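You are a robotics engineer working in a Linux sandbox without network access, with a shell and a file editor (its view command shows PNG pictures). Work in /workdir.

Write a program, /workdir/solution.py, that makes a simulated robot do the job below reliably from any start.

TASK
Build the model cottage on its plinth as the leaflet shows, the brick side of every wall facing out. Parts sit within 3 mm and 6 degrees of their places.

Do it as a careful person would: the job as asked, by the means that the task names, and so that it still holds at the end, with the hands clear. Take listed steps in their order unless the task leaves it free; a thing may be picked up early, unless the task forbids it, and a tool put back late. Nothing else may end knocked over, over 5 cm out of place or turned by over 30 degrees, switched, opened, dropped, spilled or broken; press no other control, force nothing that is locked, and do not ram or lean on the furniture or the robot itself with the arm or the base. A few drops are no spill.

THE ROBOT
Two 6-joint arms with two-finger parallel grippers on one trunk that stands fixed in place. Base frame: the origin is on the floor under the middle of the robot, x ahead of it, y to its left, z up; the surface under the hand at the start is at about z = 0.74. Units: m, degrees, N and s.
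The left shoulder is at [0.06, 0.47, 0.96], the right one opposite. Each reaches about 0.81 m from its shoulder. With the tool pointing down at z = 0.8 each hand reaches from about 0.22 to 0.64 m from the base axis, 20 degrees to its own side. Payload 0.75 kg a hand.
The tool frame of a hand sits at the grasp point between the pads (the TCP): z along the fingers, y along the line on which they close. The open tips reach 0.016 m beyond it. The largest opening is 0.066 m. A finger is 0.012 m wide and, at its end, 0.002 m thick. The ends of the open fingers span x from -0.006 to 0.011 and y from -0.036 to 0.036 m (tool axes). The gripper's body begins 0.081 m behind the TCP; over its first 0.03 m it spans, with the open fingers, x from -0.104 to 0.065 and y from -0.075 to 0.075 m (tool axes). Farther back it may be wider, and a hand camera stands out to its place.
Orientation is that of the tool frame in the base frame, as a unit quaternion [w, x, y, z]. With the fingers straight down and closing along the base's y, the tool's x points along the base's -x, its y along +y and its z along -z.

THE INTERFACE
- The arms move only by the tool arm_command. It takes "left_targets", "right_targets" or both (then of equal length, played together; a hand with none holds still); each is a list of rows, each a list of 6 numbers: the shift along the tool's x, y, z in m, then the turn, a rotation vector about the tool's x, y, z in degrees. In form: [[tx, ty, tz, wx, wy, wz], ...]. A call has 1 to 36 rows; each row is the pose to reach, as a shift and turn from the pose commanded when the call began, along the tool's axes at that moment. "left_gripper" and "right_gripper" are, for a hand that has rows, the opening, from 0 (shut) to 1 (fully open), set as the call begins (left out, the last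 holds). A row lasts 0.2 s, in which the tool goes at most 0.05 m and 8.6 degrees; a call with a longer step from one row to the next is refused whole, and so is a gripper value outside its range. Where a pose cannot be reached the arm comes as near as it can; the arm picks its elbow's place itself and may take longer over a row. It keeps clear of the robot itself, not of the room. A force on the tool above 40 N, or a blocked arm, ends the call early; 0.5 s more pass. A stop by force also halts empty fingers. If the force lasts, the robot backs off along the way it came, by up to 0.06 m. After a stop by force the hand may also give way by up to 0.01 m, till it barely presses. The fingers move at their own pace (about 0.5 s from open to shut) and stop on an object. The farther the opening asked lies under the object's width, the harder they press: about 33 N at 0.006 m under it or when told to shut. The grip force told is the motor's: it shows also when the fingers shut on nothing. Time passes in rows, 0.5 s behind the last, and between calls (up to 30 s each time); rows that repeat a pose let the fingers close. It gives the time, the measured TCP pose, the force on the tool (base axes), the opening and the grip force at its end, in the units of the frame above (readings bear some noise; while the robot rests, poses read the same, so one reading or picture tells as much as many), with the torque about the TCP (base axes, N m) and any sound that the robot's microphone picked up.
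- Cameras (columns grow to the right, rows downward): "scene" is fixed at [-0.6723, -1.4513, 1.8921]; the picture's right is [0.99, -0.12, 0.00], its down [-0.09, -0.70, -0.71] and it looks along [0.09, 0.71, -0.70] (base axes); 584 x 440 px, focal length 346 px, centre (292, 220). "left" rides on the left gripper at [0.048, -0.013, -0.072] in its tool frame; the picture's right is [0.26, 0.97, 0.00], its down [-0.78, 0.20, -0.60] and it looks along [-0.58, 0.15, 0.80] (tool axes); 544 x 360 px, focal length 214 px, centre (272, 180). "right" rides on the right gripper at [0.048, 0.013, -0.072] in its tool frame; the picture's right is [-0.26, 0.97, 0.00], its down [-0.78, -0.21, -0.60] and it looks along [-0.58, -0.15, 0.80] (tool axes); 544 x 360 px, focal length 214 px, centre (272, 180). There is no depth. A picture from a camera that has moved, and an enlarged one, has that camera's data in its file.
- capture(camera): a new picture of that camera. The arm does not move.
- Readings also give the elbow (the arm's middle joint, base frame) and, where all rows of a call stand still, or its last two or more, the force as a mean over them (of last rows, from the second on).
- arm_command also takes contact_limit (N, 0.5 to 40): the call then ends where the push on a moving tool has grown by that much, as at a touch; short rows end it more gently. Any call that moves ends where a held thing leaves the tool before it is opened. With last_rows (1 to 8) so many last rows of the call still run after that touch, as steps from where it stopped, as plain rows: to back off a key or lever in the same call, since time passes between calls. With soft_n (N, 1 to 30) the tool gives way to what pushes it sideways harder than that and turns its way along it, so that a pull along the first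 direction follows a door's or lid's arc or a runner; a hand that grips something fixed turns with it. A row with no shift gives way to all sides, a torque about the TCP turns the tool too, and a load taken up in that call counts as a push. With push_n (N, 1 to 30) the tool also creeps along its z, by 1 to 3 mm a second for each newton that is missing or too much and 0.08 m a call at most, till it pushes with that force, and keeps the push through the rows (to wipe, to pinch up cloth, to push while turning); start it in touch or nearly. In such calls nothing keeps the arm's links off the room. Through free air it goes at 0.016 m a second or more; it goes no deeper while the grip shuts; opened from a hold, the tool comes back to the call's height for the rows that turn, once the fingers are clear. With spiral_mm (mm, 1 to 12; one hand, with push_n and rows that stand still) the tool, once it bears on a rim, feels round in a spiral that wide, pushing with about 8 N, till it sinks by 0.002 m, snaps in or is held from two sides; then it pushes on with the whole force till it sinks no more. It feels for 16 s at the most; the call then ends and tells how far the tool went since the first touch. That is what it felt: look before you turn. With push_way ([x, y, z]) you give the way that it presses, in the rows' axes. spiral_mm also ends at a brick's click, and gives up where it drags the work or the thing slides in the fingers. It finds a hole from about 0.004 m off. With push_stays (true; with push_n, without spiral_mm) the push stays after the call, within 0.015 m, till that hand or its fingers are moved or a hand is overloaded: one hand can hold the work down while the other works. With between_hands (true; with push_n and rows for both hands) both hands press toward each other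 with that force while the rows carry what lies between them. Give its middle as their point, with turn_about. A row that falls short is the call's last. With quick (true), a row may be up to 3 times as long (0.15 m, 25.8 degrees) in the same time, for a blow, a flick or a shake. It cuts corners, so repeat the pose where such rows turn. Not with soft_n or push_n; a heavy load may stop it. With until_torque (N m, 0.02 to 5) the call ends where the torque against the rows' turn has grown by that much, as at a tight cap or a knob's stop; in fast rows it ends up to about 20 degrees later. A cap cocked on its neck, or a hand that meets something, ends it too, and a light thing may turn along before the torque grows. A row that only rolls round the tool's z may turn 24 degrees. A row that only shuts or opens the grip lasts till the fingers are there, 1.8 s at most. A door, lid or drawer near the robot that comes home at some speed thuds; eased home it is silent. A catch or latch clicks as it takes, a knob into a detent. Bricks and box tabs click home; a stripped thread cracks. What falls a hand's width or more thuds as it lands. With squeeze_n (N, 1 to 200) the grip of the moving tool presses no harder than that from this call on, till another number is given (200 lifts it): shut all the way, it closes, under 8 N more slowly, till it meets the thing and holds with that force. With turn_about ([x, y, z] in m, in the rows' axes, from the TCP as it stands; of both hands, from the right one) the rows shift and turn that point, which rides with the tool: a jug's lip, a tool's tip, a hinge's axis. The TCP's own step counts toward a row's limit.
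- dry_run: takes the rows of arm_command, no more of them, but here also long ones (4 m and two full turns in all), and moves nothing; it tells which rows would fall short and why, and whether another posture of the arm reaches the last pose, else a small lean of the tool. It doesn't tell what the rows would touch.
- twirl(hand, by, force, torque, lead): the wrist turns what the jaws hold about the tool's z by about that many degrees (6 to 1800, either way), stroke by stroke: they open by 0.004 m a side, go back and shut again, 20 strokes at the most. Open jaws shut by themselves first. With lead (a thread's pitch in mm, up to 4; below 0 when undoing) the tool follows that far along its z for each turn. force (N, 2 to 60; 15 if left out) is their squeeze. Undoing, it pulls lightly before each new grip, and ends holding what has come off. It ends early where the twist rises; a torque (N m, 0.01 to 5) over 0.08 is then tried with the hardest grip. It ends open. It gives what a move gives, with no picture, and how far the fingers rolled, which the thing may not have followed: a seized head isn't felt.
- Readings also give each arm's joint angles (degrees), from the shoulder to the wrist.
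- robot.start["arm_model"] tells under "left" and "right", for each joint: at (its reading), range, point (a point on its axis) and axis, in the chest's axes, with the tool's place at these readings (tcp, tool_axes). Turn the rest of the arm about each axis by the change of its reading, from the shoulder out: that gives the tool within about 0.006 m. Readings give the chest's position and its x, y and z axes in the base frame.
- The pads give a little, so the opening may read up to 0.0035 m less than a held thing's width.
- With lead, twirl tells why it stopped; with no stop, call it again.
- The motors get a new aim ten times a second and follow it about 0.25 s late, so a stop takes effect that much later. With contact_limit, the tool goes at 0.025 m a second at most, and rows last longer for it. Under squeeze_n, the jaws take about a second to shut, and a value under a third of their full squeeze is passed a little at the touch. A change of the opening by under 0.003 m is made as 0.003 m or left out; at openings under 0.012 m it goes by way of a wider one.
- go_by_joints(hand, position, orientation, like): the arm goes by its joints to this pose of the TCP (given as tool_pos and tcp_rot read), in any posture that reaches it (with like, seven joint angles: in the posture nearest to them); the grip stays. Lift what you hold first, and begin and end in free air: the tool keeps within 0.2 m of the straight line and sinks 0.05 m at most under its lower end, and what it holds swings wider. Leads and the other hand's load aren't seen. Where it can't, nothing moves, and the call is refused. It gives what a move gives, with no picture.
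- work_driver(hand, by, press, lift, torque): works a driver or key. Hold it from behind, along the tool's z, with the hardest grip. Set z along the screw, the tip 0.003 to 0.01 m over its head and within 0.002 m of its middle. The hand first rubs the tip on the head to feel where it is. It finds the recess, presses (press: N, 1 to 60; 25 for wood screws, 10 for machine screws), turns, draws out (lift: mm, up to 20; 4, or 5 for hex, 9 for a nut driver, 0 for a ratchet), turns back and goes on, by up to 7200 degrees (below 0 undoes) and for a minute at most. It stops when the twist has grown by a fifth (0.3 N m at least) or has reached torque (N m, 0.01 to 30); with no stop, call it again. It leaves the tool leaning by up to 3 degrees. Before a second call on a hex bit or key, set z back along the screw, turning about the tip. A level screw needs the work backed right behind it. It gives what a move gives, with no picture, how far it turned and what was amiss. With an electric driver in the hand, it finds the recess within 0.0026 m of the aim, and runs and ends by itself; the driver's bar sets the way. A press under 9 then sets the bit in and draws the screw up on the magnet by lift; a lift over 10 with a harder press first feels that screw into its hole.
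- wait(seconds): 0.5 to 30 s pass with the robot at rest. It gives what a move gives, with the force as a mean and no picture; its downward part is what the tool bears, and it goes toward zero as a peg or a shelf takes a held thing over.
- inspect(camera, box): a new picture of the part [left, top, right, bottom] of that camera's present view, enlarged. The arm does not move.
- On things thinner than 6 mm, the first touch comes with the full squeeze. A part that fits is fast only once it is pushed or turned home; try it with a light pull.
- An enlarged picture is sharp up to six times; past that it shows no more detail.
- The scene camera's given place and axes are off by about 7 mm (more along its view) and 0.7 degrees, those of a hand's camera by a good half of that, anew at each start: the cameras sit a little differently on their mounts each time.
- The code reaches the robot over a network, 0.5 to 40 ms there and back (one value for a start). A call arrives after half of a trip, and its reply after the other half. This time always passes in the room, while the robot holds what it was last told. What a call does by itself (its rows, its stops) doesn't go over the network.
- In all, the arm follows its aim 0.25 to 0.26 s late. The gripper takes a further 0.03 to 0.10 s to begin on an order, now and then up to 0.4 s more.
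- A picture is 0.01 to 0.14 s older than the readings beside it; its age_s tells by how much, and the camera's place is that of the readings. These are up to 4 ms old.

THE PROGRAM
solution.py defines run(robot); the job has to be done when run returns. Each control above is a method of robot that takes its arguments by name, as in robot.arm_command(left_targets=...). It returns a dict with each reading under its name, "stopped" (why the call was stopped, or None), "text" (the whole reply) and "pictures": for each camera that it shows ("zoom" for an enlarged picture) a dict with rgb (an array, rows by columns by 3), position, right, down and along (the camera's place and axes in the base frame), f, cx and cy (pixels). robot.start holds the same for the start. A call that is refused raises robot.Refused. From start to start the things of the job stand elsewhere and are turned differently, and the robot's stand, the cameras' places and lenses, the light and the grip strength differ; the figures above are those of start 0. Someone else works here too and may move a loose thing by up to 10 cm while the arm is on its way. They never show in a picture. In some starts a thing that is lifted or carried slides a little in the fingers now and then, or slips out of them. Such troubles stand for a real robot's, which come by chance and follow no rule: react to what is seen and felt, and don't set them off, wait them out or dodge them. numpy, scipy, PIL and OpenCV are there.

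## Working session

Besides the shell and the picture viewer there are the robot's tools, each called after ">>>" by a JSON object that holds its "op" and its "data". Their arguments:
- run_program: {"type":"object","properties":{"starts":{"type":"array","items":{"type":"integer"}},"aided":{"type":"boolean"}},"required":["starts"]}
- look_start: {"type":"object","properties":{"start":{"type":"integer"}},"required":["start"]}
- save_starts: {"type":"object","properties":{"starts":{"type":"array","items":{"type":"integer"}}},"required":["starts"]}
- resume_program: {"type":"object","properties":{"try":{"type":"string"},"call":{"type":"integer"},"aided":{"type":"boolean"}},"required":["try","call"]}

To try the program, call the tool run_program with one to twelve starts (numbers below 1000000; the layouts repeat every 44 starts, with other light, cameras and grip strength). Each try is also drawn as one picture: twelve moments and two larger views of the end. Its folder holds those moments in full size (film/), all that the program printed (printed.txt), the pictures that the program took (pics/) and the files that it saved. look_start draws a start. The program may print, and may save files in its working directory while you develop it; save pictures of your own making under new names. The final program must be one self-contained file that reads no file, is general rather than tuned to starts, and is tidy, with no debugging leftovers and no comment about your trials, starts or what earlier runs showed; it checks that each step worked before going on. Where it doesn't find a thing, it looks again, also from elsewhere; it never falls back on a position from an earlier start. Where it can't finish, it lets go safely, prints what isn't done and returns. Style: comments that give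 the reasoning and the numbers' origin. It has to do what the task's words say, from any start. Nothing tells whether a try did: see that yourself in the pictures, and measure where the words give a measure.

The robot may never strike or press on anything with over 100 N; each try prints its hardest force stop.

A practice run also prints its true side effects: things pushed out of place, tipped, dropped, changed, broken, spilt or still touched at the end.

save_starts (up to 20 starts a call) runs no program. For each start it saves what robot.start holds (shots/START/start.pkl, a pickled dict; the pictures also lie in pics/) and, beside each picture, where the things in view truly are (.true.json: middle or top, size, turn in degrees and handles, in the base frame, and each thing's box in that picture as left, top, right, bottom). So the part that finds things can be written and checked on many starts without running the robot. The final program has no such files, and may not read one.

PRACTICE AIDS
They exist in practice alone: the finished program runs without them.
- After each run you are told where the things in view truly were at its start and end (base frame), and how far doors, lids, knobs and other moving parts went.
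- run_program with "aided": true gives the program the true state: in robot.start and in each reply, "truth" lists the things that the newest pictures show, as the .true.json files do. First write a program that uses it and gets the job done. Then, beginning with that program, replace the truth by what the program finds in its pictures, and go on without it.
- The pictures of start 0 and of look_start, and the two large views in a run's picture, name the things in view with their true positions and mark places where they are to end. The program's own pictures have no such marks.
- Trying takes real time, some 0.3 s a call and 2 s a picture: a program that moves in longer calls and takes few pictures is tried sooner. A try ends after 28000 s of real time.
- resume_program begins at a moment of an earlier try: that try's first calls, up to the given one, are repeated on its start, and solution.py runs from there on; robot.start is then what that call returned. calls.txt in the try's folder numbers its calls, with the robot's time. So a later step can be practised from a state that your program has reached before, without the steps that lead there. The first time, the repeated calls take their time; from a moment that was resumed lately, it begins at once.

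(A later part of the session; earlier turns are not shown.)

```bash
cd /workdir; cat src/j_search.py
```

```text
from j_look import *  # DEV

# ----------------------------------------------------------------------------
# Searching for a part that may lie anywhere and anyhow
# ----------------------------------------------------------------------------
# log(red / green), log(green / blue) and log(brightness) of MATERIALS, less those of the table in
# the same picture: medians over close pictures in many lights. They scatter the more, the stronger they are.
PALETTE = np.array([(0, 0, 0), (0.36, 0.36, -0.45), (0.09, -0.03, -0.22), (0.40, 0.31, -0.32), (0.79, 0.31, -0.9),
                    (0.34, 0.11, -1.1), (0.30, 0.38, -0.36), (0.30, 0.24, -0.58), (0.03, -0.15, -0.6),
                    (0.63, 0.33, -0.45), (-0.33, 0.24, -1.25), (0.15, 0.03, -1.9)])
PALETTE_SPREAD = np.c_[0.035 + 0.16 * np.abs(PALETTE[:, :2]) + 0.05 * (PALETTE[:, 2:] < -1.5), np.full(len(PALETTE), 0.55)]
BLOCK = 2       # pixels are judged in blocks of 2 x 2


def colours_of(view):
    log = cv2.resize(view.log, tuple(view.size // BLOCK), interpolation=cv2.INTER_AREA)
    return log.reshape(-1, 3) @ np.array([[1, 0, 1 / 3], [-1, 1, 1 / 3], [0, -1, 1 / 3]])


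def table_colour(views):
    """The table fills much of a wide picture, and is the least red thing in it."""
    colours = [colours_of(view)[view.open[::BLOCK, ::BLOCK].ravel()] for view in views]
    return np.median([np.median(c[c[:, 0] < np.percentile(c[:, 0], 35)], 0) for c in colours], 0)


class Evidence:
    """How much better each material explains each pixel of a view than what is known to be there."""

    def __init__(self, room, view, table):
        self.view, self.camera = view, view.tool @ view.mount
        self.rays, self.size = view.rays(BLOCK).reshape(-1, 3) @ self.camera[:3, :3].T, view.size // BLOCK
        self.free = view.open[::BLOCK, ::BLOCK].ravel()
        self.depth = (TABLE - self.camera[2, 3]) / np.minimum(self.rays[:, 2], -0.1)
        # The table's near edge lies 0.2 m before the middle of the boards; anything may show beyond it.
        self.known = np.zeros((len(self.rays), len(MATERIALS)), np.float32)
        self.known[self.camera[0, 3] + self.rays[:, 0] * self.depth < room.places["outskirts"][0, 3] - 0.18] = 1
        self.known[:, 0] = 1
        off = (((colours_of(view) - table)[:, None] - PALETTE) / PALETTE_SPREAD) ** 2
        self.likely = (1 + off.sum(2) / 4) ** -3.5 / PALETTE_SPREAD.prod(1)      # Student's t
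        self.add(real(room.bodies(())))

    def add(self, bodies):
        for _, shape, T in bodies:
            eye = apply(inv(T), self.camera[:3, 3])
            points = eye + self.rays * self.depth[:, None] @ T[:3, :3]
            near = np.flatnonzero(shape.bounds.entry(eye, points, 0) < 1)
            share = np.min([solid.entry(eye, points[near], 0) for solid in shape.solids], 0)
            self.depth[near] *= share
            self.known[near[share < 1]] = shape.shows
        # The borders of known things are unsure by a block, and deep shade may be anywhere.
        known = cv2.dilate(self.known.reshape(*self.size[::-1], -1), np.ones((3, 3), np.uint8)).reshape(self.known.shape)
        known[:, -1] = np.maximum(known[:, -1], 0.3)
        ground = (known * self.likely).max(1, keepdims=True)
        self.odds = np.clip(np.log((self.likely + 1) / (ground + 1)), -3, 3)

    def read(self, points):
        """The blocks that points lie in, and whether these are in sight."""
        pixels, depth = self.view.project(self.camera, points)
        at = ((pixels + 0.5) / BLOCK).astype(int)
        index = np.clip(at[..., 1] * self.size[0] + at[..., 0], 0, len(self.depth) - 1)
        return index, self.view.inside(pixels, 0) & (depth < self.depth[index] + 4 * MM) & self.free[index]

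    def score(self, patches, T):
        """For each pose of a part: the odds summed over what would be seen of it (square centimetres)."""
        turn = np.swapaxes(T[:, :3, :3], 1, 2)
        points = patches[:, :3] @ turn + T[:, None, :3, 3]
        facing = ((patches[:, 3:6] @ turn) * unit(self.camera[:3, 3] - T[:, None, :3, 3])).sum(2)
        index, seen = self.read(points)
        return (self.odds[index, patches[:, 7].astype(int)] * seen * np.maximum(facing, 0)) @ patches[:, 6] * 1e4


def lookalikes(shape):
    """The turns about its middle that leave a part's bulk as it is; the first is none."""
    size = np.ptp(shape.corners, axis=0)
    turns = [R for R in Rotation.create_group("O").as_matrix().round() if np.allclose(np.abs(R @ size), size, rtol=0.15)]
    turns.sort(key=lambda R: -np.trace(R))
    return pose(shape.middle - np.array(turns) @ shape.middle, turns)


def twins_of(room, name, T):
    """A part's pose, and those that it may have been mistaken for. Only its grooves tell which way round a pier is."""
    twins = lookalikes(room.shapes[name])
    if len(part_of(name).turns) > 1:
        twins = twins[[0, twins[:, 2, 2].argmin()]]
    return T @ (pose(R=QUARTERS) if "pier" in name else twins if name in room.unsure else twins[:1])


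def colour_score(evidence, shape, T):
    patches = shape.patches[:100].copy()
    patches[:, 6] *= shape.patches[:, 6].sum() / patches[:, 6].sum()
    return sum(e.score(patches, T) for e in evidence)


def climb(evidence, shape, T, steps, flips=0.3):
    """Improves each of some poses by trial and error, a share of the trials being lookalikes;
    none sinks into the table."""
    centre, twins = pose(shape.middle), lookalikes(shape)
    for step in steps:
        tries = T[:, None] @ twins[RANDOM.integers(len(twins), size=(len(T), 12)) * (RANDOM.random((len(T), 12)) < flips)]
        change = RANDOM.normal(size=(len(T), 12, 6)) * spread(20, 7) * step * RANDOM.random((len(T), 12, 1))
        tries = np.concatenate([T[:, None], nudged(tries @ centre, change) @ inv(centre)], 1)
        lowest = (tries[..., 2, :3] @ shape.corners.T).min(-1) + tries[..., 2, 3]
        tries[..., 2, 3] += np.maximum(TABLE - lowest, 0)
        scores = colour_score(evidence, shape, tries.reshape(-1, 4, 4)).reshape(len(T), -1)
        T = tries[np.arange(len(T)), scores.argmax(1)]
    return T, scores.max(1)


def unlike(shape, T, scores, gap, count):
    """The best of some poses that put a part's middle or its bulk farther than `gap` from those of any better one."""
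    R = T[:, :3, :3]
    bulk = R * np.ptp(shape.corners, axis=0) / 2 @ np.swapaxes(R, 1, 2)
    marks, distance, chosen = np.c_[R @ shape.middle + T[:, :3, 3], bulk.reshape(-1, 9)], np.full(len(T), np.inf), []
    while len(chosen) < count and distance.max() > gap:
        chosen.append(np.where(distance > gap, scores, -np.inf).argmax())
        distance = np.minimum(distance, np.linalg.norm(marks - marks[chosen[-1]], axis=1))
    return T[chosen]


def buried(room, shape, T):
    """For each pose, whether a part would lie too far within other things. Shaded wood looks like brick, so
    such poses can score well. A wall in its rack has 28 % of its faces in the slot."""
    points = shape.patches[:40, :3] @ np.swapaxes(T[:, :3, :3], 1, 2) + T[:, None, :3, 3]
    inside = np.zeros(points.shape[:2], bool)
    for solid, P in solids_of(real(room.bodies(()))):
        near = np.linalg.norm(T[:, :3, 3] - apply(P, solid.middle), axis=1) < solid.radius + 2 * shape.bounds.radius
        inside[near] |= solid.outside(apply(inv(P), points[near])) < 0
    return inside.mean(1) > 0.45


def proposals(room, evidence, shape, area):
    """Poses in an area where the colours speak for a part, best first."""
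    spots, odds = grid(*area, TABLE + np.arange(0.005, 0.12, 0.008), 0.007), 0
    for e in evidence:
        index, seen = e.read(spots)
        odds = odds + e.odds[:, shape.shows > 0].max(1)[index] * seen
    spots = spots[np.argsort(-odds)[RANDOM.integers(700, size=6000)]]
    T = pose(spots, Rotation.from_quat(RANDOM.normal(size=(6000, 4))).as_matrix()) @ pose(-shape.middle)
    scores = colour_score(evidence, shape, T)
    for gap, count, steps in ((0.012, 200, (1.5, 1.5, 1, 1)), (0.01, 50, (1, 1, 0.7, 0.7, 0.5, 0.5)),
                              (0.008, 10, np.geomspace(0.6, 0.15, 15))):
        T, scores = climb(evidence, shape, unlike(shape, T, scores - 1e3 * buried(room, shape, T), gap, count), steps)
    return unlike(shape, T, scores - 1e3 * buried(room, shape, T), 0.008, 4)


def tour(room, side, postures):
    """Takes an arm to each of some postures that it can get to, the nearest first."""
    postures = list(postures)
    while postures:
        if room.visit(side, postures.pop(int(np.argmin(np.abs(postures - room.arms[side].q).max(1))))):
            yield room.arms[side]


def gather(room, points, count, scope=None, taken=()):
    """Pictures of `scope` from so many places that, with the views `taken`, see each of some points from unlike sides."""
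    free = [side for side in SIDES if side not in room.held]
    options = [room.viewpoints(side, points, (0.22, 0.5), room.bodies(()), (25, 90), margin=0.025) for side in free]
    sides = np.repeat(free, [len(Q) for Q, _, _ in options])
    Q, cameras, seen = (np.concatenate(each) for each in zip(*options))
    sights = cameras[:, None, :3, 3] - points
    worth = seen / np.linalg.norm(sights, axis=2) * np.exp(-0.2 * strain(Q))[:, None]
    sights, novelty, times, chosen = unit(sights), np.ones(seen.shape), np.zeros(len(points)), []
    for view in taken:
        novelty = np.minimum(novelty, np.linalg.norm(sights - unit((view.tool @ view.mount)[:3, 3] - points), axis=2) / (45 * DEG))
    for _ in range(min(count, len(Q))):
        k = (worth * novelty / (1 + times)).sum(1).argmax()
        novelty = np.where(seen[k], np.minimum(novelty, np.linalg.norm(sights - sights[k], axis=2) / (45 * DEG)), novelty)
        times, chosen = times + seen[k], chosen + [k]
    views = []
    for side in SIDES:
        if side in sides[chosen]:
            room.visit(OTHER[side], HOME[OTHER[side]])
            views += [arm.picture(points if scope is None else scope).kept()
                      for arm in tour(room, side, Q[chosen][sides[chosen] == side])]
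    if not views:
        raise Trouble("no place to look from")
    return views


def align(room, views, point):
    """Corrects the poses that pictures were taken from by the known things in them."""
    near = [name for name in neighbours(room, point, (), 0.25, 5) if name not in BASES]
    fit = measure(room, views, "plinth", BASE_SLACK, [name for name in BASES[1:] if name in room.places] + near)
    adopt(room, fit, "plinth")
    for view in views:
        view.tool, view.slack = fit.poses[view.frame], HAND_SLACK / 3
    return views


def likeliest(room, views, evidence, name, guesses):
    """Of some poses that differ in which way round a part is, the one that its edges and colours
    speak for the most, and its lead over the next; None if its edges are not there at all."""
    shape, found = SHAPES[kind_of(name)], []
    guesses, scores = climb(evidence, shape, guesses, np.geomspace(0.5, 0.15, 8), flips=0)
    for T in guesses[np.argsort(-scores)[:4]]:
        trial = room.imagined()
        put(trial, name, T)
        fit = measure(trial, views, name, spread(3, 2.5))
        support, colour = fit.support(name)[0], colour_score(evidence, shape, fit.poses[name][None])[0]
        found.append((support + 0.2 * colour / max(scores.max(), 1e-9), colour, fit))
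        if len(found) == 1 and support < 0.8 * SEEN:
            break
    found.sort(key=lambda f: -f[0])
    rating, colour, fit = found[0]
    support, count = fit.support(name)
    note("  likeliest", name, fit.poses[name][:3, 3], count, [f"{f[2].support(name)[0]:.2f}/{f[1]:.0f}" for f in found])  # DEV
    note_views(fit)  # DEV
    if support > SEEN and count >= 30 and colour > 0 and not buried(room, shape, fit.poses[name][None])[0]:
        return fit.poses[name], rating - max([f[0] for f in found[1:]], default=0)
    return None, 0


def confirm(room, name, T, turns, table):
    """Takes close pictures of a find from three sides, and from more while they leave open which
    way round it is; the part's pose, or None."""
    views, trial = [], room.imagined()
    for _ in range(2):
        put(trial, name, T)
        views += gather(trial, skin(trial, name, count=60)[0], 3, surround(trial, name, 0.025), views)
        T, lead = likeliest(room, views, [Evidence(room, view, table) for view in views], name, T @ turns)
        if T is None or lead > 2 * LEAD or len(part_of(name).turns) > 1:
            break
    return T


def search(room, names, middle, reach, hints):
    """Looks for some like parts within `reach` of a spot on the table, first upright at the poses
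    `hints`. Tells whether all have been found."""
    shape, views = SHAPES[kind_of(names[0])], []
    area, twins = middle[:2, None] + [-reach, reach], lookalikes(shape)

    def missing():
        return [name for name in names if name not in room.places]

    def identify(guess, turns):
        name = missing()[0]
        T = likeliest(room, views, evidence, name, guess @ turns)[0]
        T = None if T is None else confirm(room, name, T, turns, table)
        if T is not None:
            put(room, name, T)
            if turns is twins:
                room.unsure.add(name)
            for each in evidence:
                each.add([(name, shape, T)])
        return T is not None

    def unlike_any(T, spots):
        return all(np.linalg.norm(apply(T, shape.middle) - spot) > 0.012 for spot in spots)

    for count in (6, 4):
        points = grid(*area, TABLE + 0.03, reach / 5.5)
        views += align(room, gather(room, points, count, taken=views), points.mean(0))
        table, misses = table_colour(views), []
        evidence = [Evidence(room, view, table) for view in views]
        for T in hints:
            if (missing() and unlike_any(T, [middle_of(room, name) for name in NAMES if name in room.places])
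                    and colour_score(evidence, shape, T @ twins).max() > 0):
                identify(T, twins[twins[:, 2, 2] > 0.9])
        while missing() and len(misses) < 3:
            fresh = [T for T in proposals(room, evidence, shape, area) if unlike_any(T, misses)]
            if not fresh:
                break
            if not identify(fresh[0], twins):
                misses.append(apply(fresh[0], shape.middle))
        if not missing():
            return True
    return False
```

```bash
cd /workdir; cat src/m_main.py; cat dev/exp.py; diff -r src_037 src | head -200
```

```text
from l_build import *  # DEV

# ----------------------------------------------------------------------------
# The job, and getting over troubles
# ----------------------------------------------------------------------------


def get_clear(room):
    """An empty hand goes first, as it may be round what the other one holds."""
    for side in sorted(SIDES, key=lambda side: side in room.held):
        with contextlib.suppress(Trouble):
            room.draw_back(side)


def remeasure_grip(room, side):
    """Shows a held part to the other hand, high over the kit. It may have swung about the pads,
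    or have been taken for a lookalike."""
    name, grasp = room.held[side]
    if not any(room.visit(side, q, 0.03) for q in meeting_postures(side)[:5]):
        return
    views, T, shape = [], room.pose_of(name), room.shapes[name]
    scope = apply(T, shape.middle) + box_corners(*[(-shape.bounds.radius, shape.bounds.radius)] * 3)
    for _ in range(3):
        eyes = [(view.tool @ view.mount)[:3, 3] for view in views]
        watch(room, OTHER[side], [(*skin(room, name), 1.0)], room.bodies([side]), eyes)
        views.append(room.arms[OTHER[side]].picture(scope).kept())
    views.append(room.arms[side].picture(scope))
    swings = [pose(PAD, rot(EY * angle * DEG)) @ pose(-PAD) for angle in range(-90, 91, 15)]
    guesses = [room.arms[side].tool @ swing @ grasp for swing in swings] + list(twins_of(room, name, T)[1:])
    fit = recognise(room, views, name, 2 * GRIP_SLACK, (), guesses)
    if fit:
        adopt(room, fit, name)


def pinch_up(room, name):
    """A thin part that lies flat offers no faces, so the fingertips take it by its edges, a millimetre
    over what it lies on; the other hand will take it from there. Tells whether they did."""
    T, options, tip = room.places[name], [], PAD + 6 * MM * EZ
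    inward, tilts = -np.sign(T[2, 1]) * EY, np.arange(-45, 46, 15) * DEG
    for (x, z, angle, width), sign, side in itertools.product(PINCHES.get(kind_of(name), ()), (-1, 1), SIDES):
        closing = sign * rot(-EY * angle * DEG) @ EX
        R = np.c_[cross(closing, inward), closing, inward] @ about(1, tilts)
        grasps = pose(((x, 0, z) + np.outer(2 - 5 * np.abs(np.sin(tilts)), inward)) * MM - R @ tip, R)
        tools = shifted(T @ grasps, 3 * MM * EZ)      # the tips may well touch down
        costs = (approach_costs(room, side, tools, room.bodies(()), width * MM)[0] + 4 * np.abs(tilts) + RANDOM.exponential(0.5 * room.setbacks) +
                 0.5 * rise_costs(room, side, tools, room.bodies((), [name]), width * MM, (0, lift_height(room, name))))
        options.append((costs.min(), side, grasps[costs.argmin()], width * MM))
    cost, side, grasp, width = min(options, key=lambda option: option[0], default=[np.inf] * 4)
    note("pinch", name, cost, side, width, T[:3], [round(o[0], 1) for o in options])  # DEV
    if np.isfinite(cost):
        note("  at", apply(grasp, tip) / MM, (T @ grasp)[:3, 2])  # DEV
        pick(room, name, side, grasp, width)
        remeasure_grip(room, side)
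    return np.isfinite(cost)


def set_down(room, side):
    """Lowers a held part on to a free spot of the table, on its broadest side that the hand allows, and lets go."""
    name, grasp = room.held[side]
    shape, n, others = room.shapes[name], 3000, room.bodies(())
    turns = Rotation.create_group("O").as_matrix()[RANDOM.integers(24, size=n)]
    T = pose(RANDOM.uniform((0.26, -0.6, 0), (0.6, 0.6, 0), (n, 3)), about(2, RANDOM.uniform(0, 7, n)) @ turns)
    heights = T[:, 2, :3] @ shape.corners.T
    T[:, 2, 3] = TABLE - heights.min(1)
    tools = T @ inv(grasp)
    costs = approach_costs(room, side, tools, others, span(room, side, name))[0] + 30 * np.ptp(heights, axis=1)
    free = clearance(solids_of([(name, shape, T)]), solids_of(real(others)), 0.03) > 0.02
    on_table = T[:, 0, 3] > room.places["outskirts"][0, 3] - 0.18 + shape.bounds.radius
    for k in cheapest(np.where(free & on_table, costs, np.inf), 20):
        above = inverse(side, shifted(tools[k], 0.04 * EZ))
        if allowed(above) and room.visit(side, above):
            room.feel(side, shifted(tools[k], -3 * MM * EZ))
            let_go(room, side)
            return
    raise Trouble(f"there is no place to put the {name} down")


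def recover(room):
    """After a trouble nothing is taken on trust."""
    get_clear(room)
    for side in list(room.held):
        remeasure_grip(room, side)
    review(room, BASES)


def make_way(room, names, site):
    """For when no series of grasps takes any of some like parts to the next site."""
    for side in list(room.held):
        return set_down(room, side)
    for name in names:
        T = room.places[name]
        if judge(room, name, T, 2):     # walled in a little off its place, or seen badly: it has to do
            room.doubtful[name] = T
            return None
    if not (turn_plinth(room, names[0], site) or any(swivel(room, name) or pinch_up(room, name) for name in names)):
        raise Trouble(f"no arm can both take the {names[0]} and build it in")


def work(room):
    """Goes on from wherever things stand, till the cottage is built and has been looked over."""
    for _ in range(3 * len(NAMES)):
        find_lost(room)
        steps = [[name for name in names if name not in room.built] for names, _ in STEPS]
        names = next((names for names in steps if names), None)
        if not names:
            review(room, ["plinth"])
            if len(room.built) == len(NAMES):
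                return
            continue
        checkpoint(room, "before " + names[0])  # DEV
        for side in [side for side in room.held if room.held[side][0] not in names]:
            set_down(room, side)
        sites = free_sites(room, names[0])
        chosen = plan(room, names, sites)
        if not chosen:
            make_way(room, names, sites[0])
        elif room.held or not swivel(room, chosen[0]):
            build(room, *chosen, sites[0])
            room.setbacks = 0


def finish(room):
    """Leaves the hands empty and clear, and says how far the job has got."""
    for side in list(room.held):
        with contextlib.suppress(Trouble, room.robot.Refused):
            get_clear(room)
            set_down(room, side)
    with contextlib.suppress(Trouble, room.robot.Refused):
        get_clear(room)
        room.go_home()
    missing = [name for name in NAMES if name not in room.built]
    print("Not built in: " + ", ".join(missing) + "." if missing else "The cottage is built.")
    if room.doubtful:
        print("Not seen to sit right: " + ", ".join(room.doubtful) + ".")


def run(robot):
    room = Room(robot)
    room = dev_start(robot, globals())  # DEV
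    for attempt in range(20):
        try:
            if attempt and "leaflet" in room.places:
                recover(room)
            survey(room)
            if os.path.exists("/workdir/dev/exp.on"): __import__("exp").experiment(room, globals())  # DEV
            work(room)
            break
        except (Trouble, robot.Refused, ValueError, LookupError) as trouble:     # the last two: a picture that makes no sense
            print(f"Trouble: {trouble}.")
            note("TROUBLE", trouble if isinstance(trouble, Trouble) else __import__("traceback").format_exc()); checkpoint(room, "trouble")  # DEV
            room.setbacks += 1
            if room.setbacks > 5:
                break
    finish(room)
"""drops thin parts flat and tries to get them back (development only)"""
import types, traceback
from devlog import *
def drop_plan(room,g,side):
    name,held=room.held[side]; shape=room.shapes[name]; n=4000; others=room.bodies(()); grasp=g.inv(held)
    R=g.about(2,g.RANDOM.uniform(0,7,n))@g.rot(np.outer(g.RANDOM.choice([-1,1],n)*g.RANDOM.uniform(30,50,n)*g.DEG,g.EX))
    c=np.c_[room.places['plinth'][:2,3]+g.RANDOM.uniform((-.17,-.08),(-.14,.08),(n,2)),np.zeros(n)]
    T=g.pose(c-R@shape.middle,R); T[:,2,3]=0; T[:,2,3]=g.TABLE+.012-(T[:,2,:3]@shape.corners.T).min(1)
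    cost=g.approach_costs(room,side,T@grasp,others,.03)[0]+g.rise_costs(room,side,T@grasp,others,.01,(0,.03))
    cost[g.clearance(g.solids_of([(name,shape,T)]),g.solids_of(g.real(others)),.03)<.012]=np.inf
    return cost.min(),T[cost.argmin()],grasp
def experiment(room,G):
    g=types.SimpleNamespace(**G)
    try:
        if room.held:
            side=next(iter(room.held)); name=room.held[side][0]
            cost,T,grasp=drop_plan(room,g,side); note('=== EXPERIMENT',name,cost,T[:3,3])
            room.go(side,g.inverse(side,g.shifted(T@grasp,.03*g.EZ))); room.slide(side,T@grasp)
            room.arms[side].grip(.045); del room.held[side]; room.lost[name]=T
            room.slide(side,room.arms[side].tool@g.BACK,touching=True)
        else:
            name=next(n for n in g.NAMES if g.kind_of(n) in g.PINCHES and abs(room.places[n][2,1])>.7)
        for attempt in range(2):
            try:
                if attempt:
                    g.get_clear(room)
                    for side in list(room.held): g.remeasure_grip(room,side)
                    if not room.held and name in room.places: g.look_closely(room,name,'plinth',.1)
                g.find_lost(room); checkpoint(room,'found '+name)
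                sites=g.free_sites(room,name)
                chosen=g.plan(room,[name],sites)
                if not chosen:
                    g.make_way(room,[name],sites[0]); chosen=g.plan(room,[name],sites)
                series=chosen[1]; note('series',[s for s,_ in series])
                if not room.held: g.pick(room,name,*series[0],g.part_of(name).width)
                for (giver,_),(_,take) in zip(series,series[1:2]): g.hand_over(room,name,giver,take)
                side=next(iter(room.held)); g.remeasure_grip(room,side); note('=== GOT',name,room.arms[side].width)
                break
            except (g.Trouble,TypeError) as t:
                note('TROUBLE',t); room.setbacks+=1
    except Exception:
        note('FAILED',traceback.format_exc())
    raise SystemExit(0)
diff -r src_037/i_plan.py src/i_plan.py
52a53,59
> # Where a thin part that lies flat can be pinched by its edges: x, z, the way that the fingers close (degrees
> # from x) and the width between them.
> PINCHES = {"door": [(0, z, 0, 32) for z in (2, 24, 47)],
>            "doorway wall": [(-47.3, 14, 0, 22.3), (-47.3, 38, 0, 22.3), (-22, 63, 90, 18)],
>            "gable": [(x, 78.5, 90, 14) for x in (-48.5, 48.5)],
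>            "weathered wall": [(52 * u, 36 + 29.5 * v, -45 * u * v, 33) for u in (-1, 1) for v in (-1, 1)]}
> 
61a69,73
> def span(room, side, name):
>     """How far apart the fingers are when a hand holds a part; it may have it by its edges now."""
>     return max(part_of(name).width, room.arms[side].width * (side in room.held))
> 
> 
114a127
>     pinched = (kind_of(name) in PINCHES) & (np.abs(grasps[:, 1, 1]) < 0.7)       # too weak a hold to build with
127c140
<     return costs.min(0), part.turns[turn], shorts[short]
---
>     return np.where(pinched, np.inf, costs.min(0)), part.turns[turn], shorts[short]
163c176
< def handover_costs(giver, grasps, takes, width, besides, limit):
---
> def handover_costs(room, name, giver, grasps, takes, besides, limit):
167c180
<     mine, theirs = (hand_shape(side, opening_of(width + TIGHT + 3 * MM)) for side in (giver, OTHER[giver]))
---
>     mine, theirs = (hand_shape(side, opening_of(span(room, side, name) + TIGHT + 3 * MM)) for side in (giver, OTHER[giver]))
190,191c203
<     part, found, limit = part_of(name), None, min(limit, 50.0)
<     grasps = part.grasps[0]
---
>     grasps, found, limit = part_of(name).grasps[0], None, min(limit, 50.0)
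198c210
<             total = handover_costs(giver, G, grasps, part.width, costs[:, None] + ends[taker],
---
>             total = handover_costs(room, name, giver, G, grasps, costs[:, None] + ends[taker],
207c219
<             total = handover_costs(giver, G, between, part.width, costs[:, None], lambda c: bound)
---
>             total = handover_costs(room, name, giver, G, between, costs[:, None], lambda c: bound)
diff -r src_037/l_build.py src/l_build.py
8,10c8,10
< def close_on(room, side, name, grasp, sides, slack, landmarks=()):
<     """From before a thing: measures it, goes to it and shuts the fingers."""
<     arm, width = room.arms[side], part_of(name).width
---
> def close_on(room, side, name, grasp, width, sides, slack, landmarks=()):
>     """From before a thing: measures it, goes to it and shuts the fingers, which find it `width` wide at most."""
>     arm = room.arms[side]
30c30
<     if not -3.5 * MM < arm.width - width < 1.5 * MM:     # the pads give by up to 3.5 mm
---
>     if not part_of(name).width - 3.5 * MM < arm.width < width + 1.5 * MM:     # the pads give by up to 3.5 mm
42c42
<     close_on(room, side, name, grasp, [side], LOOSE_SLACK, neighbours(room, middle_of(room, name), [name]))
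---
>     close_on(room, side, name, grasp, width, [side], LOOSE_SLACK, neighbours(room, middle_of(room, name), [name]))
45c45
< def pick(room, name, side, grasp):
---
> def pick(room, name, side, grasp, width):
47c47
<     take_hold(room, name, side, grasp, part_of(name).width)
---
>     take_hold(room, name, side, grasp, width)
55c55
<     taker, opening = OTHER[giver], part_of(name).width + TIGHT + 3 * MM
---
>     taker, width, play = OTHER[giver], part_of(name).width, TIGHT + 3 * MM
60c60
<     room.arms[taker].grip(opening)
---
>     room.arms[taker].grip(width + play)
62c62
<     close_on(room, taker, name, take, SIDES, GRIP_SLACK)
---
>     close_on(room, taker, name, take, width, SIDES, GRIP_SLACK)
64c64
<     room.arms[giver].grip(opening)
---
>     room.arms[giver].grip(span(room, giver, name) + play)
74c74
<     arm.grip(approach_costs(room, side, arm.tool[None], room.bodies((), [name]), part_of(name).width)[1][0])
---
>     arm.grip(approach_costs(room, side, arm.tool[None], room.bodies((), [name]), span(room, side, name))[1][0])
289c289
<         pick(room, name, *series[0])
---
>         pick(room, name, *series[0], part_of(name).width)
diff -r src_037/m_main.py src/m_main.py
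34a35,56
> def pinch_up(room, name):
>     """A thin part that lies flat offers no faces, so the fingertips take it by its edges, a millimetre
>     over what it lies on; the other hand will take it from there. Tells whether they did."""
>     T, options, tip = room.places[name], [], PAD + 6 * MM * EZ
>     inward, tilts = -np.sign(T[2, 1]) * EY, np.arange(-45, 46, 15) * DEG
>     for (x, z, angle, width), sign, side in itertools.product(PINCHES.get(kind_of(name), ()), (-1, 1), SIDES):
>         closing = sign * rot(-EY * angle * DEG) @ EX
>         R = np.c_[cross(closing, inward), closing, inward] @ about(1, tilts)
>         grasps = pose(((x, 0, z) + np.outer(2 - 5 * np.abs(np.sin(tilts)), inward)) * MM - R @ tip, R)
>         tools = shifted(T @ grasps, 3 * MM * EZ)      # the tips may well touch down
>         costs = (approach_costs(room, side, tools, room.bodies(()), width * MM)[0] + 4 * np.abs(tilts) + RANDOM.exponential(0.5 * room.setbacks) +
>                  0.5 * rise_costs(room, side, tools, room.bodies((), [name]), width * MM, (0, lift_height(room, name))))
>         options.append((costs.min(), side, grasps[costs.argmin()], width * MM))
>     cost, side, grasp, width = min(options, key=lambda option: option[0], default=[np.inf] * 4)
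>     note("pinch", name, cost, side, width, T[:3], [round(o[0], 1) for o in options])  # DEV
>     if np.isfinite(cost):
>         note("  at", apply(grasp, tip) / MM, (T @ grasp)[:3, 2])  # DEV
>         pick(room, name, side, grasp, width)
>         remeasure_grip(room, side)
>     return np.isfinite(cost)
> 
> 
44c66
<     costs = approach_costs(room, side, tools, others, part_of(name).width)[0] + 30 * np.ptp(heights, axis=1)
---
>     costs = approach_costs(room, side, tools, others, span(room, side, name))[0] + 30 * np.ptp(heights, axis=1)
73c95
<     if not (turn_plinth(room, names[0], site) or any(swivel(room, name) for name in names)):
---
>     if not (turn_plinth(room, names[0], site) or any(swivel(room, name) or pinch_up(room, name) for name in names)):
122a145
>             if os.path.exists("/workdir/dev/exp.on"): __import__("exp").experiment(room, globals())  # DEV
```

```bash
cd /workdir; ls runs/039_start388 runs/039_start388/fits runs/039_start388/cp | head -80; cat runs/039_start388/log.txt | cut -c1-220 | head -120
```

```text
runs/039_start388:
calls.txt
film
film.png
fits
log.txt
moves.txt
pics
printed.txt
solution.py

runs/039_start388/fits:
001.jpg
002.jpg
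003.jpg
004.jpg
005.jpg
006.jpg
007.jpg
008.jpg
009.jpg
010.jpg
011.jpg
012.jpg
013.jpg
014.jpg
015.jpg
016.jpg
017.jpg
018.jpg
019.jpg
020.jpg
021.jpg
022.jpg
023.jpg
024.jpg
025.jpg
026.jpg
027.jpg
028.jpg
029.jpg
030.jpg
031.jpg
032.jpg
033.jpg
034.jpg
035.jpg
036.jpg
037.jpg
038.jpg
039.jpg
040.jpg
041.jpg
042.jpg
043.jpg
044.jpg
045.jpg
[ 370    2] === EXPERIMENT weathered wall 0.0 [ 0.38 -0.09  0.75]
[ 443   12]   likeliest weathered wall [ 0.43 -0.22  0.79] 224 ['0.34/-11']
[ 443   12]   views 1
[ 450   19]   likeliest weathered wall [ 0.41 -0.23  0.81] 234 ['0.39/-29', '0.38/-40', '0.29/-55', '0.34/-59']
[ 450   19]   views 2
[ 501   33]   likeliest weathered wall [ 0.42 -0.25  0.8 ] 366 ['0.32/-38']
[ 501   33]   views 3
[ 514   46]   likeliest weathered wall [ 0.59 -0.29  0.82] 140 ['0.52/-36', '0.50/-37', '0.50/-38', '0.52/-41']
[ 514   46]   views 4
[ 525   57]   likeliest weathered wall [ 0.46 -0.27  0.76] 384 ['0.38/-43', '0.38/-64', '0.36/-86', '0.35/-124']
[ 525   57]   views 5
[ 595   74]   likeliest weathered wall [ 0.39 -0.26  0.75] 317 ['0.51/20', '0.49/26', '0.46/-477', '0.30/-474']
[ 595   74]   views 6
[ 599   78]   likeliest weathered wall [ 0.47 -0.26  0.77] 312 ['0.34/51']
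[ 599   78]   views 7
[ 604   83]   likeliest weathered wall [ 0.39 -0.28  0.76] 400 ['0.29/39']
[ 604   83]   views 8
[ 656  103]   likeliest weathered wall [ 0.39 -0.24  0.75] 190 ['0.66/5', '0.46/43', '0.34/-649', '0.31/-654']
[ 656  103]   views 9
[ 662  109]   likeliest weathered wall [ 0.47 -0.29  0.78] 719 ['0.33/120']
[ 662  109]   views 10
[ 673  120]   likeliest weathered wall [ 0.47 -0.27  0.76] 170 ['0.68/-3', '0.39/51', '0.35/-639', '0.31/-644']
[ 673  120]   views 11
[ 749  136]   likeliest weathered wall [0.71 0.09 0.81] 121 ['0.48/3', '0.43/1', '0.47/-8', '0.47/-11']
[ 749  136]   views 12
[ 752  140]   likeliest weathered wall [0.76 0.11 0.83] 9 ['0.24/5']
[ 752  140]   views 13
[ 757  145]   likeliest weathered wall [0.73 0.06 0.82] 35 ['0.65/0', '0.62/0', '0.36/0', '0.52/-12']
[ 757  145]   views 14
[ 808  156]   likeliest weathered wall [0.76 0.13 0.78] 241 ['0.37/-57']
[ 808  156]   views 15
[ 813  161]   likeliest weathered wall [0.75 0.11 0.78] 277 ['0.34/-76']
[ 813  161]   views 16
[ 819  167]   likeliest weathered wall [0.79 0.07 0.83] 108 ['0.37/-42']
[ 819  167]   views 17
[ 885  190]   likeliest weathered wall [ 0.77 -0.51  0.84] 308 ['0.31/167']
[ 885  190]   views 18
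[ 889  194]   likeliest weathered wall [ 0.76 -0.49  0.84] 344 ['0.33/161']
[ 889  194]   views 19
[ 893  198]   likeliest weathered wall [ 0.76 -0.52  0.84] 264 ['0.31/160']
[ 893  198]   views 20
[ 948  214]   likeliest weathered wall [ 0.48 -0.56  0.83] 458 ['0.40/188', '0.40/55', '0.32/-106', '0.33/-139']
[ 948  214]   views 21
[ 960  226]   likeliest weathered wall [ 0.45 -0.55  0.82] 518 ['0.41/116', '0.39/119', '0.32/-21', '0.35/-108']
[ 960  226]   views 22
[ 971  237]   likeliest weathered wall [ 0.45 -0.59  0.82] 552 ['0.42/170', '0.42/67', '0.41/-10', '0.34/-9']
[ 971  237]   views 23
[ 971  237] TROUBLE the weathered wall is not found
[1029  251]   likeliest weathered wall [ 0.39 -0.27  0.75] 229 ['0.34/28', '0.40/6', '0.20/-328', '0.18/-452']
[1029  251]   views 24
[1034  255]   likeliest weathered wall [ 0.41 -0.27  0.79] 426 ['0.30/-70']
[1034  255]   views 25
[1044  266]   likeliest weathered wall [ 0.39 -0.24  0.75] 273 ['0.57/-76', '0.42/-41', '0.21/-331', '0.27/-464']
[1044  266]   views 26
[1087  277]   likeliest weathered wall [ 0.41 -0.26  0.79] 685 ['0.34/-5']
[1087  277]   views 27
[1094  283]   likeliest weathered wall [ 0.46 -0.27  0.77] 499 ['0.34/-77']
[1094  283]   views 28
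[1161  299]   likeliest weathered wall [ 0.47 -0.29  0.76] 307 ['0.29/12']
[1161  299]   views 29
[1168  306]   likeliest weathered wall [ 0.41 -0.27  0.82] 367 ['0.40/4', '0.37/-5', '0.30/-121', '0.31/-135']
[1168  306]   views 30
[1172  310]   likeliest weathered wall [ 0.4  -0.26  0.8 ] 407 ['0.33/28']
[1172  310]   views 31
[1223  322]   likeliest weathered wall [ 0.42 -0.26  0.8 ] 557 ['0.34/-57']
[1223  322]   views 32
[1285  336]   likeliest weathered wall [0.83 0.21 0.81] 61 ['0.38/4']
[1285  336]   views 33
[1291  343]   likeliest weathered wall [ 0.52 -0.05  0.8 ] 124 ['0.39/-19', '0.38/-20', '0.42/-22', '0.38/-30']
[1291  343]   views 34
[1295  347]   likeliest weathered wall [ 0.5  -0.02  0.82] 136 ['0.37/-25']
[1295  347]   views 35
[1338  356]   likeliest weathered wall [0.8  0.16 0.77] 109 ['0.24/-24']
[1338  356]   views 36
[1344  362]   likeliest weathered wall [ 0.55 -0.01  0.83] 312 ['0.34/-84']
[1344  362]   views 37
[1350  368]   likeliest weathered wall [ 0.54 -0.02  0.8 ] 215 ['0.37/-67']
[1350  368]   views 38
[1416  376]   likeliest weathered wall [ 0.75 -0.59  0.93] 166 ['0.36/245']
[1416  376]   views 39
[1419  379]   likeliest weathered wall [ 0.79 -0.58  0.85] 223 ['0.36/242']
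[1419  379]   views 40
[1423  384]   likeliest weathered wall [ 0.77 -0.6   0.87] 177 ['0.42/208', '0.39/219', '0.36/92', '0.37/41']
[1423  384]   views 41
[1472  403]   likeliest weathered wall [ 0.75 -0.58  0.93] 340 ['0.49/229', '0.44/229', '0.45/68', '0.36/47']
[1472  403]   views 42
[1492  406]   likeliest weathered wall [ 0.76 -0.58  0.87] 256 ['0.12/-131']
[1492  406]   views 43
[1497  411]   likeliest weathered wall [ 0.8  -0.6   0.87] 357 ['0.35/303']
[1497  411]   views 44
[1512  426]   likeliest weathered wall [ 0.46 -0.58  0.81] 630 ['0.39/169', '0.39/76', '0.35/15', '0.36/-13']
[1512  426]   views 45
[1512  426] TROUBLE the weathered wall is not foundls: cannot access 'runs/039_start388/cp': No such file or directory
```

View /workdir/runs/039_start388/fits/001.jpg

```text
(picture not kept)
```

```bash
cd /workdir; cat dev/pp.py dev/cp.py dev/mont.py; head -60 runs/039_start388/calls.txt | tail -10 | cut -c1-200; ls runs/039_start388/pics | head -30; cat src/k_survey.py
```

```text
import glob,sys
sys.path.insert(0,'/workdir/dev')
from mont import mont
def pics(run,a,b):
    L=[l.split() for l in open(f'/workdir/runs/{run}/calls.txt') if l[0].isdigit()]
    I=[int(l[0]) for l in L if l[3] in('inspect','capture')]
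    F=sorted(glob.glob(f'/workdir/runs/{run}/pics/*.png'),key=lambda f:int(f.split('/')[-1].split('_')[0]))[3:]
    print([i for i in I if a<=i<=b])
    return [f for i,f in zip(I,F) if a<=i<=b]
from mock import *
import m_main
from m_main import *
def load_cp(path,start=0):
    room=restore(Mock(start%44),path,vars(m_main))
    for side,arm in room.arms.items():
        def follow(path,stride=.03,touching=False,arm=arm,**kw):
            arm.reading=np.array(path[-1])-arm.offsets; arm.guess_aim()
        arm.follow=follow
    return room
import sys, glob, cv2, numpy as np
def mont(files, cols, out, rot=False, scale=1.0, label=True):
    ims=[]
    for f in files:
        im=cv2.imread(f) if isinstance(f,str) else f
        if rot: im=cv2.rotate(im,cv2.ROTATE_180)
        if scale!=1: im=cv2.resize(im,None,fx=scale,fy=scale,interpolation=cv2.INTER_AREA if scale<1 else cv2.INTER_CUBIC)
        im=im.copy()
        if label and isinstance(f,str): cv2.putText(im,f.split('/')[-1][:-4],(3,14),0,0.45,(0,255,255),1)
        ims.append(im)
    h=max(i.shape[0] for i in ims); w=max(i.shape[1] for i in ims)
    rows=(len(ims)+cols-1)//cols
    M=np.zeros((rows*h,cols*w,3),np.uint8)
    for k,im in enumerate(ims): M[k//cols*h:k//cols*h+im.shape[0],k%cols*w:k%cols*w+im.shape[1]]=im
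    cv2.imwrite(out,M)
if __name__=='__main__':
    a=sys.argv[1:]
    rot='-r' in a; a=[x for x in a if x!='-r']
    sc=1.0
    if '-s' in a: i=a.index('-s'); sc=float(a[i+1]); del a[i:i+2]
    mont(a[2:],int(a[0]),a[1],rot,sc)
51 150.4 s arm_command
52 150.4 s inspect
53 161.8 s arm_command
54 165.4 s arm_command
55 165.4 s inspect
56 168.9 s arm_command
57 172.1 s arm_command
58 172.1 s inspect
59 176.5 s arm_command
60 176.5 s inspect
166_zoom.json
166_zoom.png
169_zoom.json
169_zoom.png
172_zoom.json
172_zoom.png
174_zoom.json
174_zoom.png
176_zoom.json
176_zoom.png
178_zoom.json
178_zoom.png
182_zoom.json
182_zoom.png
185_zoom.json
185_zoom.png
187_zoom.json
187_zoom.png
189_zoom.json
189_zoom.png
193_zoom.json
193_zoom.png
195_zoom.json
195_zoom.png
198_zoom.json
198_zoom.png
200_zoom.json
200_zoom.png
202_zoom.json
202_zoom.png
from j_search import *  # DEV

# ----------------------------------------------------------------------------
# Getting to know the arms' errors and where things are, and finding them again after a trouble
# ----------------------------------------------------------------------------
AHEAD = upright(0.46, 0, PLINTH_TOP)        # the middle of what both arms reach


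@contextlib.contextmanager
def keeping_high(room):
    """While things may lie where they are not known to, the hands stay over them all."""
    if "plinth" in room.places:
        room.go_home()
    room.shapes["unknown"], room.places["unknown"] = UNKNOWN, np.eye(4)
    try:
        yield
    finally:
        del room.places["unknown"]


def calibrate_arms(room):
    """The plinth serves as the target: each hand sights it from about eight unlike postures."""
    plinth, sightings = AHEAD, []
    top = level((-0.11, 0.11), (-0.09, 0.09), 0)

    def sight(arm, enlarge):
        nonlocal plinth
        view = arm.picture(apply(plinth, top * enlarge))
        fits = [sight_plinth(view, plinth, spread(3, 15))]
        if fits[0].support("plinth")[0] < 0.62:
            fits += [sight_plinth(view, guess, spread(5, 25)) for guess in plinth_guesses(view)]
        fit = max(fits, key=lambda f: f.support("plinth")[0])
        support, count = fit.support("plinth")
        note("sight", arm.side, len(fits), round(support, 2), count)  # DEV
        if support > 0.58 and count > 100:      # wrong fits stay under 0.5
            seen = inv(view.tool @ view.mount) @ fit.poses["plinth"]
            sightings.append((arm.side, arm.reading, seen, fit.cov))
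            plinth = plinth if len(sightings) > 1 else upright(*fit.poses["plinth"][:2, 3], PLINTH_TOP, yaw_of(fit.poses["plinth"]))
            plinth, misfits = calibrate(room.arms, sightings, plinth)
            note("   ", plinth[:3, 3], yaw_of(plinth) / DEG, misfits.round(1))  # DEV

    room.go_home()
    for side in SIDES:
        def count():
            return sum(s[0] == side for s in sightings)

        for _ in range(6):      # steep, wide views until it is found
            if not count():
                aim = plinth[:3, 3] + RANDOM.normal(size=3) * (0.03, 0.06, 0) * (not sightings)
                Q, _, seen = room.viewpoints(side, aim + grid((-0.15, 0.15), (-0.2, 0.2), 0, 0.05), (0.34, 0.44),
                                             room.bodies([OTHER[side]]), (55, 90))
                for arm in tour(room, side, Q[cheapest(0.1 * strain(Q) - seen.mean(1), 1)]):
                    sight(arm, 4)
        for _ in range(3):
            if 0 < count() < 7:
                Q, _, seen = room.viewpoints(side, apply(plinth, np.r_[0.8 * top, [0 * EZ]]), (0.25, 0.42),
                                             room.bodies([OTHER[side]]), (30, 90), 400, 0.03)
                Q, chosen = Q[seen.sum(1) >= 4], [s[1] + room.arms[side].offsets for s in sightings if s[0] == side]
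                while len(chosen) < 8:
                    chosen.append(Q[np.linalg.norm((Q[:, None] - chosen) * [2, 2, 2, 1, 1.5, 0.6], axis=2).min(1).argmax()])
                for arm in tour(room, side, chosen[count():]):
                    sight(arm, 1.4 if count() < 2 else 1)
        room.go(side, HOME[side])
        if count() < 5:
            raise Trouble(f"the plinth is not found by the {side} camera")
    put(room, "plinth", plinth)
    room.first_plinth = plinth


def find_base(room, base, middle, yaws, riders):
    """Looks for a base round a spot, with the parts on it (name -> pose); tells whether it is there."""
    views, tried = gather(room, np.r_[middle, TABLE] + grid((-0.18, 0.18), (-0.18, 0.18), 0.01, 0.045), 3), []
    template, top, brightness = (plinth_template(), PLINTH_TOP, 0.5) if base == "plinth" else (board_template(base), TABLE + 0.008, 0)
    for T in matches(views, template, [(*middle, top)], yaws, brightness):
        if len(tried) < 4 and all(apart(T, G)[0] > 0.03 or apart(T, G)[1] > 15 * DEG for G in tried):
            tried.append(T)
            trial = room.imagined()
            put(trial, base, shifted(T, -EZ * SHAPES[base].solids[0].corners[:, 2].max()))
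            for name in riders:
                put(trial, name, trial.places[base] @ riders[name], base)
            fit = measure(trial, views, base, spread((0.05, 0.05, 2), (5, 5, 0.2)), [*riders] + ["plinth"] * (base != "plinth"))
            support = np.mean([support for support, count in map(fit.support, (base, *riders)) if count])
            note(base, round(support, 2), fit.poses[base][:3, 3])  # DEV
            if support > SEEN:
                room.__dict__.update(trial.__dict__)
                adopt(room, fit, base)
                return True
    return False


def find_board(room, board):
    """The boards lie at the two sides of the plinth; the one with the walls is looked for on the left first."""
    ways = np.array([0.28, -0.28] * 2) * (1 if board == "wall board" else -1)
    if not any(find_base(room, board, room.places["plinth"][:2, 3] + (0, way), np.arange(0, 360, 3) * DEG, RACKS[board]) for way in ways):
        raise Trouble(f"the {board} is not found")


def find_again(room, base):
    """For a base that has been moved."""
    T = room.places[base]
    riders = {name: inv(T) @ room.places[name] for name in room.bases if room.bases[name] == base}
    if not find_base(room, base, T[:2, 3], yaw_of(T) + np.arange(-45, 46, 3) * DEG, riders):
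        raise Trouble(f"the {base} is not where it was")


def find_leaflet(room):
    """The leaflet stands 0.2 m behind the middle of the kit, and leaves the hands little room there."""
    guesses = [room.places["outskirts"] @ upright(0.2, y, 0, -90 * DEG) for y in (0, -0.03, 0.03, -0.06, 0.06)]
    trial = room.imagined()
    put(trial, "leaflet", guesses[0])
    views = gather(trial, apply(guesses[0], SHAPES["leaflet"].edges[::3, 0] + (0, -0.01, 0.01)), 3, surround(trial, "leaflet", 0.07))
    fit = recognise(trial, views, "leaflet", spread((0.5, 0.3, 2), (12, 8, 1)), BASES, guesses)
    if not fit:
        raise Trouble("the leaflet is not found")
    put(room, "leaflet", fit.poses["leaflet"])


def survey(room):
    """Finds what is not known yet of the arms' errors and the things that carry or bound the work."""
    if all(name in room.places for name in (*BASES, "leaflet")):
        return
    with keeping_high(room):
        if "plinth" not in room.places:
            calibrate_arms(room)
        for board in RACKS:
            if board not in room.places:
                find_board(room, board)
        if "leaflet" not in room.places:
            room.shapes["outskirts"] = OUTSKIRTS
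            room.places["outskirts"] = pose(np.mean([room.places[board][:3, 3] for board in RACKS], 0))
            find_leaflet(room)


def free_sites(room, name):
    """The places on the plinth that are left for a part."""
    names, sites = next(step for step in STEPS if name in step[0])
    return [site for site in sites if all(apart(site, room.built[n])[0] > MM for n in names if n in room.built)]


def seat_of(room, name, T, sites, limit):
    """The one of some sites that a part at pose T sits at, within a share of the 3 mm and 6 degrees
    that are allowed; or None."""
    part = part_of(name)
    for site in (site @ turn for site in sites for turn in part.turns):
        off = inv(room.places["plinth"] @ site) @ T
        distance = np.linalg.norm(apply(off, part.shape.middle) - part.shape.middle)
        angle = np.arccos(min(off[2, 2], 1)) if len(part.turns) > 4 else apart(np.eye(4), off)[1]
        if distance < limit * 3 * MM and angle < limit * 6 * DEG:
            return site
    return None


def judge(room, name, T, limit):
    """Counts a part at pose T as built if it sits at a site that is left for it; else as lying where it does."""
    base = room.bases.get(name)
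    take_away(room, name)
    site = seat_of(room, name, T, free_sites(room, name), limit)
    note("judge", name, site is not None, min((change_to(room.places["plinth"] @ s @ t, T) / spread(1, 1) for s in free_sites(room, name) for t in part_of(name).turns), key=np.linalg.norm))  # DEV
    if site is None:
        put(room, name, T, base)
    else:
        put(room, name, room.places["plinth"] @ site, "plinth")
        room.built[name] = site
    return site is not None


def find_lost(room):
    """Searches for every part whose place is not known: where it was last, then round each base."""
    for names, _ in STEPS:
        names = [name for name in names if name in room.lost]
        if not names:
            continue
        sites = free_sites(room, names[0])
        racks = [room.places[board] @ T for board in RACKS for name, T in RACKS[board].items() if kind_of(name) == kind_of(names[0])]
        racks = racks or [room.places["wall board"] @ site(x, y, 0, 26) for x, y in PIER_RACK]
        hints = racks + [room.places["plinth"] @ T for T in sites if room.lost[names[0]] is not None]
        # Piers that have fallen out of their rack lie up to 0.2 m from its middle.
        areas = [(T[:3, 3], 0.16) for T in map(room.lost.get, names) if T is not None] or [(np.mean(racks, 0)[:3, 3], 0.22)]
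        with keeping_high(room):
            if not any(search(room, names, *area, hints) for area in areas + [(room.places[base][:3, 3], 0.25) for base in BASES]):
                raise Trouble(f"the {next(name for name in names if name in room.lost)} is not found")
        for name in names:
            judge(room, name, room.places[name], 0.75)


def pose_in(room, fit, name, base):
    return room.places[base] @ inv(fit.poses[base]) @ fit.poses[name]


def look_closely(room, name, base, limit):
    """Judges a part, or gives it up as lost, by close pictures from three sides; tells whether it is built in."""
    views = gather(room, skin(room, name, count=60)[0], 3, surround(room, name, 0.025))
    fit = recognise(room, views, name, LOOSE_SLACK, dict.fromkeys([base] + neighbours(room, middle_of(room, name), [name])))
    if not fit:
        lose(room, name)
    return fit is not None and judge(room, name, pose_in(room, fit, name, base), limit)


def recheck(room, name, base, views):
    """Whether a part is still where it was. If the general views speak against that, close ones decide."""
    fit = measure(room, views, name, LOOSE_SLACK, [base])
    note_fit(room, fit, name)  # DEV
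    (support, count), T = fit.support(name), pose_in(room, fit, name, base)
    if count < 40:      # hidden, and so out of harm's way
        return
    if support < SEEN or name in room.built and seat_of(room, name, T, [room.built[name]], 0.8) is None:
        look_closely(room, name, base, 0.9 if name in room.built else 0.75)
    elif name not in room.built:
        judge(room, name, T, 0.75)


def review(room, bases):
    """Looks whether the parts on and round some bases are still where they were."""
    with keeping_high(room):
        for base in bases:
            names = [name for name in NAMES if name in room.places and base == room.bases.get(name, min(
                BASES, key=lambda b: np.linalg.norm(middle_of(room, b) - middle_of(room, name))))]
            views = gather(room, np.concatenate([skin(room, name, count=20)[0] for name in (base, *names)]), 4,
                           np.concatenate([surround(room, name) for name in (base, *names)]))
            fit = recognise(room, views, base, BASE_SLACK, [name for name in names if name in room.bases])
            if not fit:
                find_again(room, base)
                fit = measure(room, views, base, BASE_SLACK, [name for name in names if name in room.bases])
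            adopt(room, fit, base)
            for view in views:
                view.tool, view.slack = fit.poses[view.frame], HAND_SLACK / 3
            # What is under a roof that sits right has been checked before, and cannot have got out.
            for name in names[::-1]:
                covered = "roof" in room.built and name in room.built and NAMES.index(name) < NAMES.index("roof")
                if not covered and name not in room.doubtful:
                    recheck(room, name, base, views)
```

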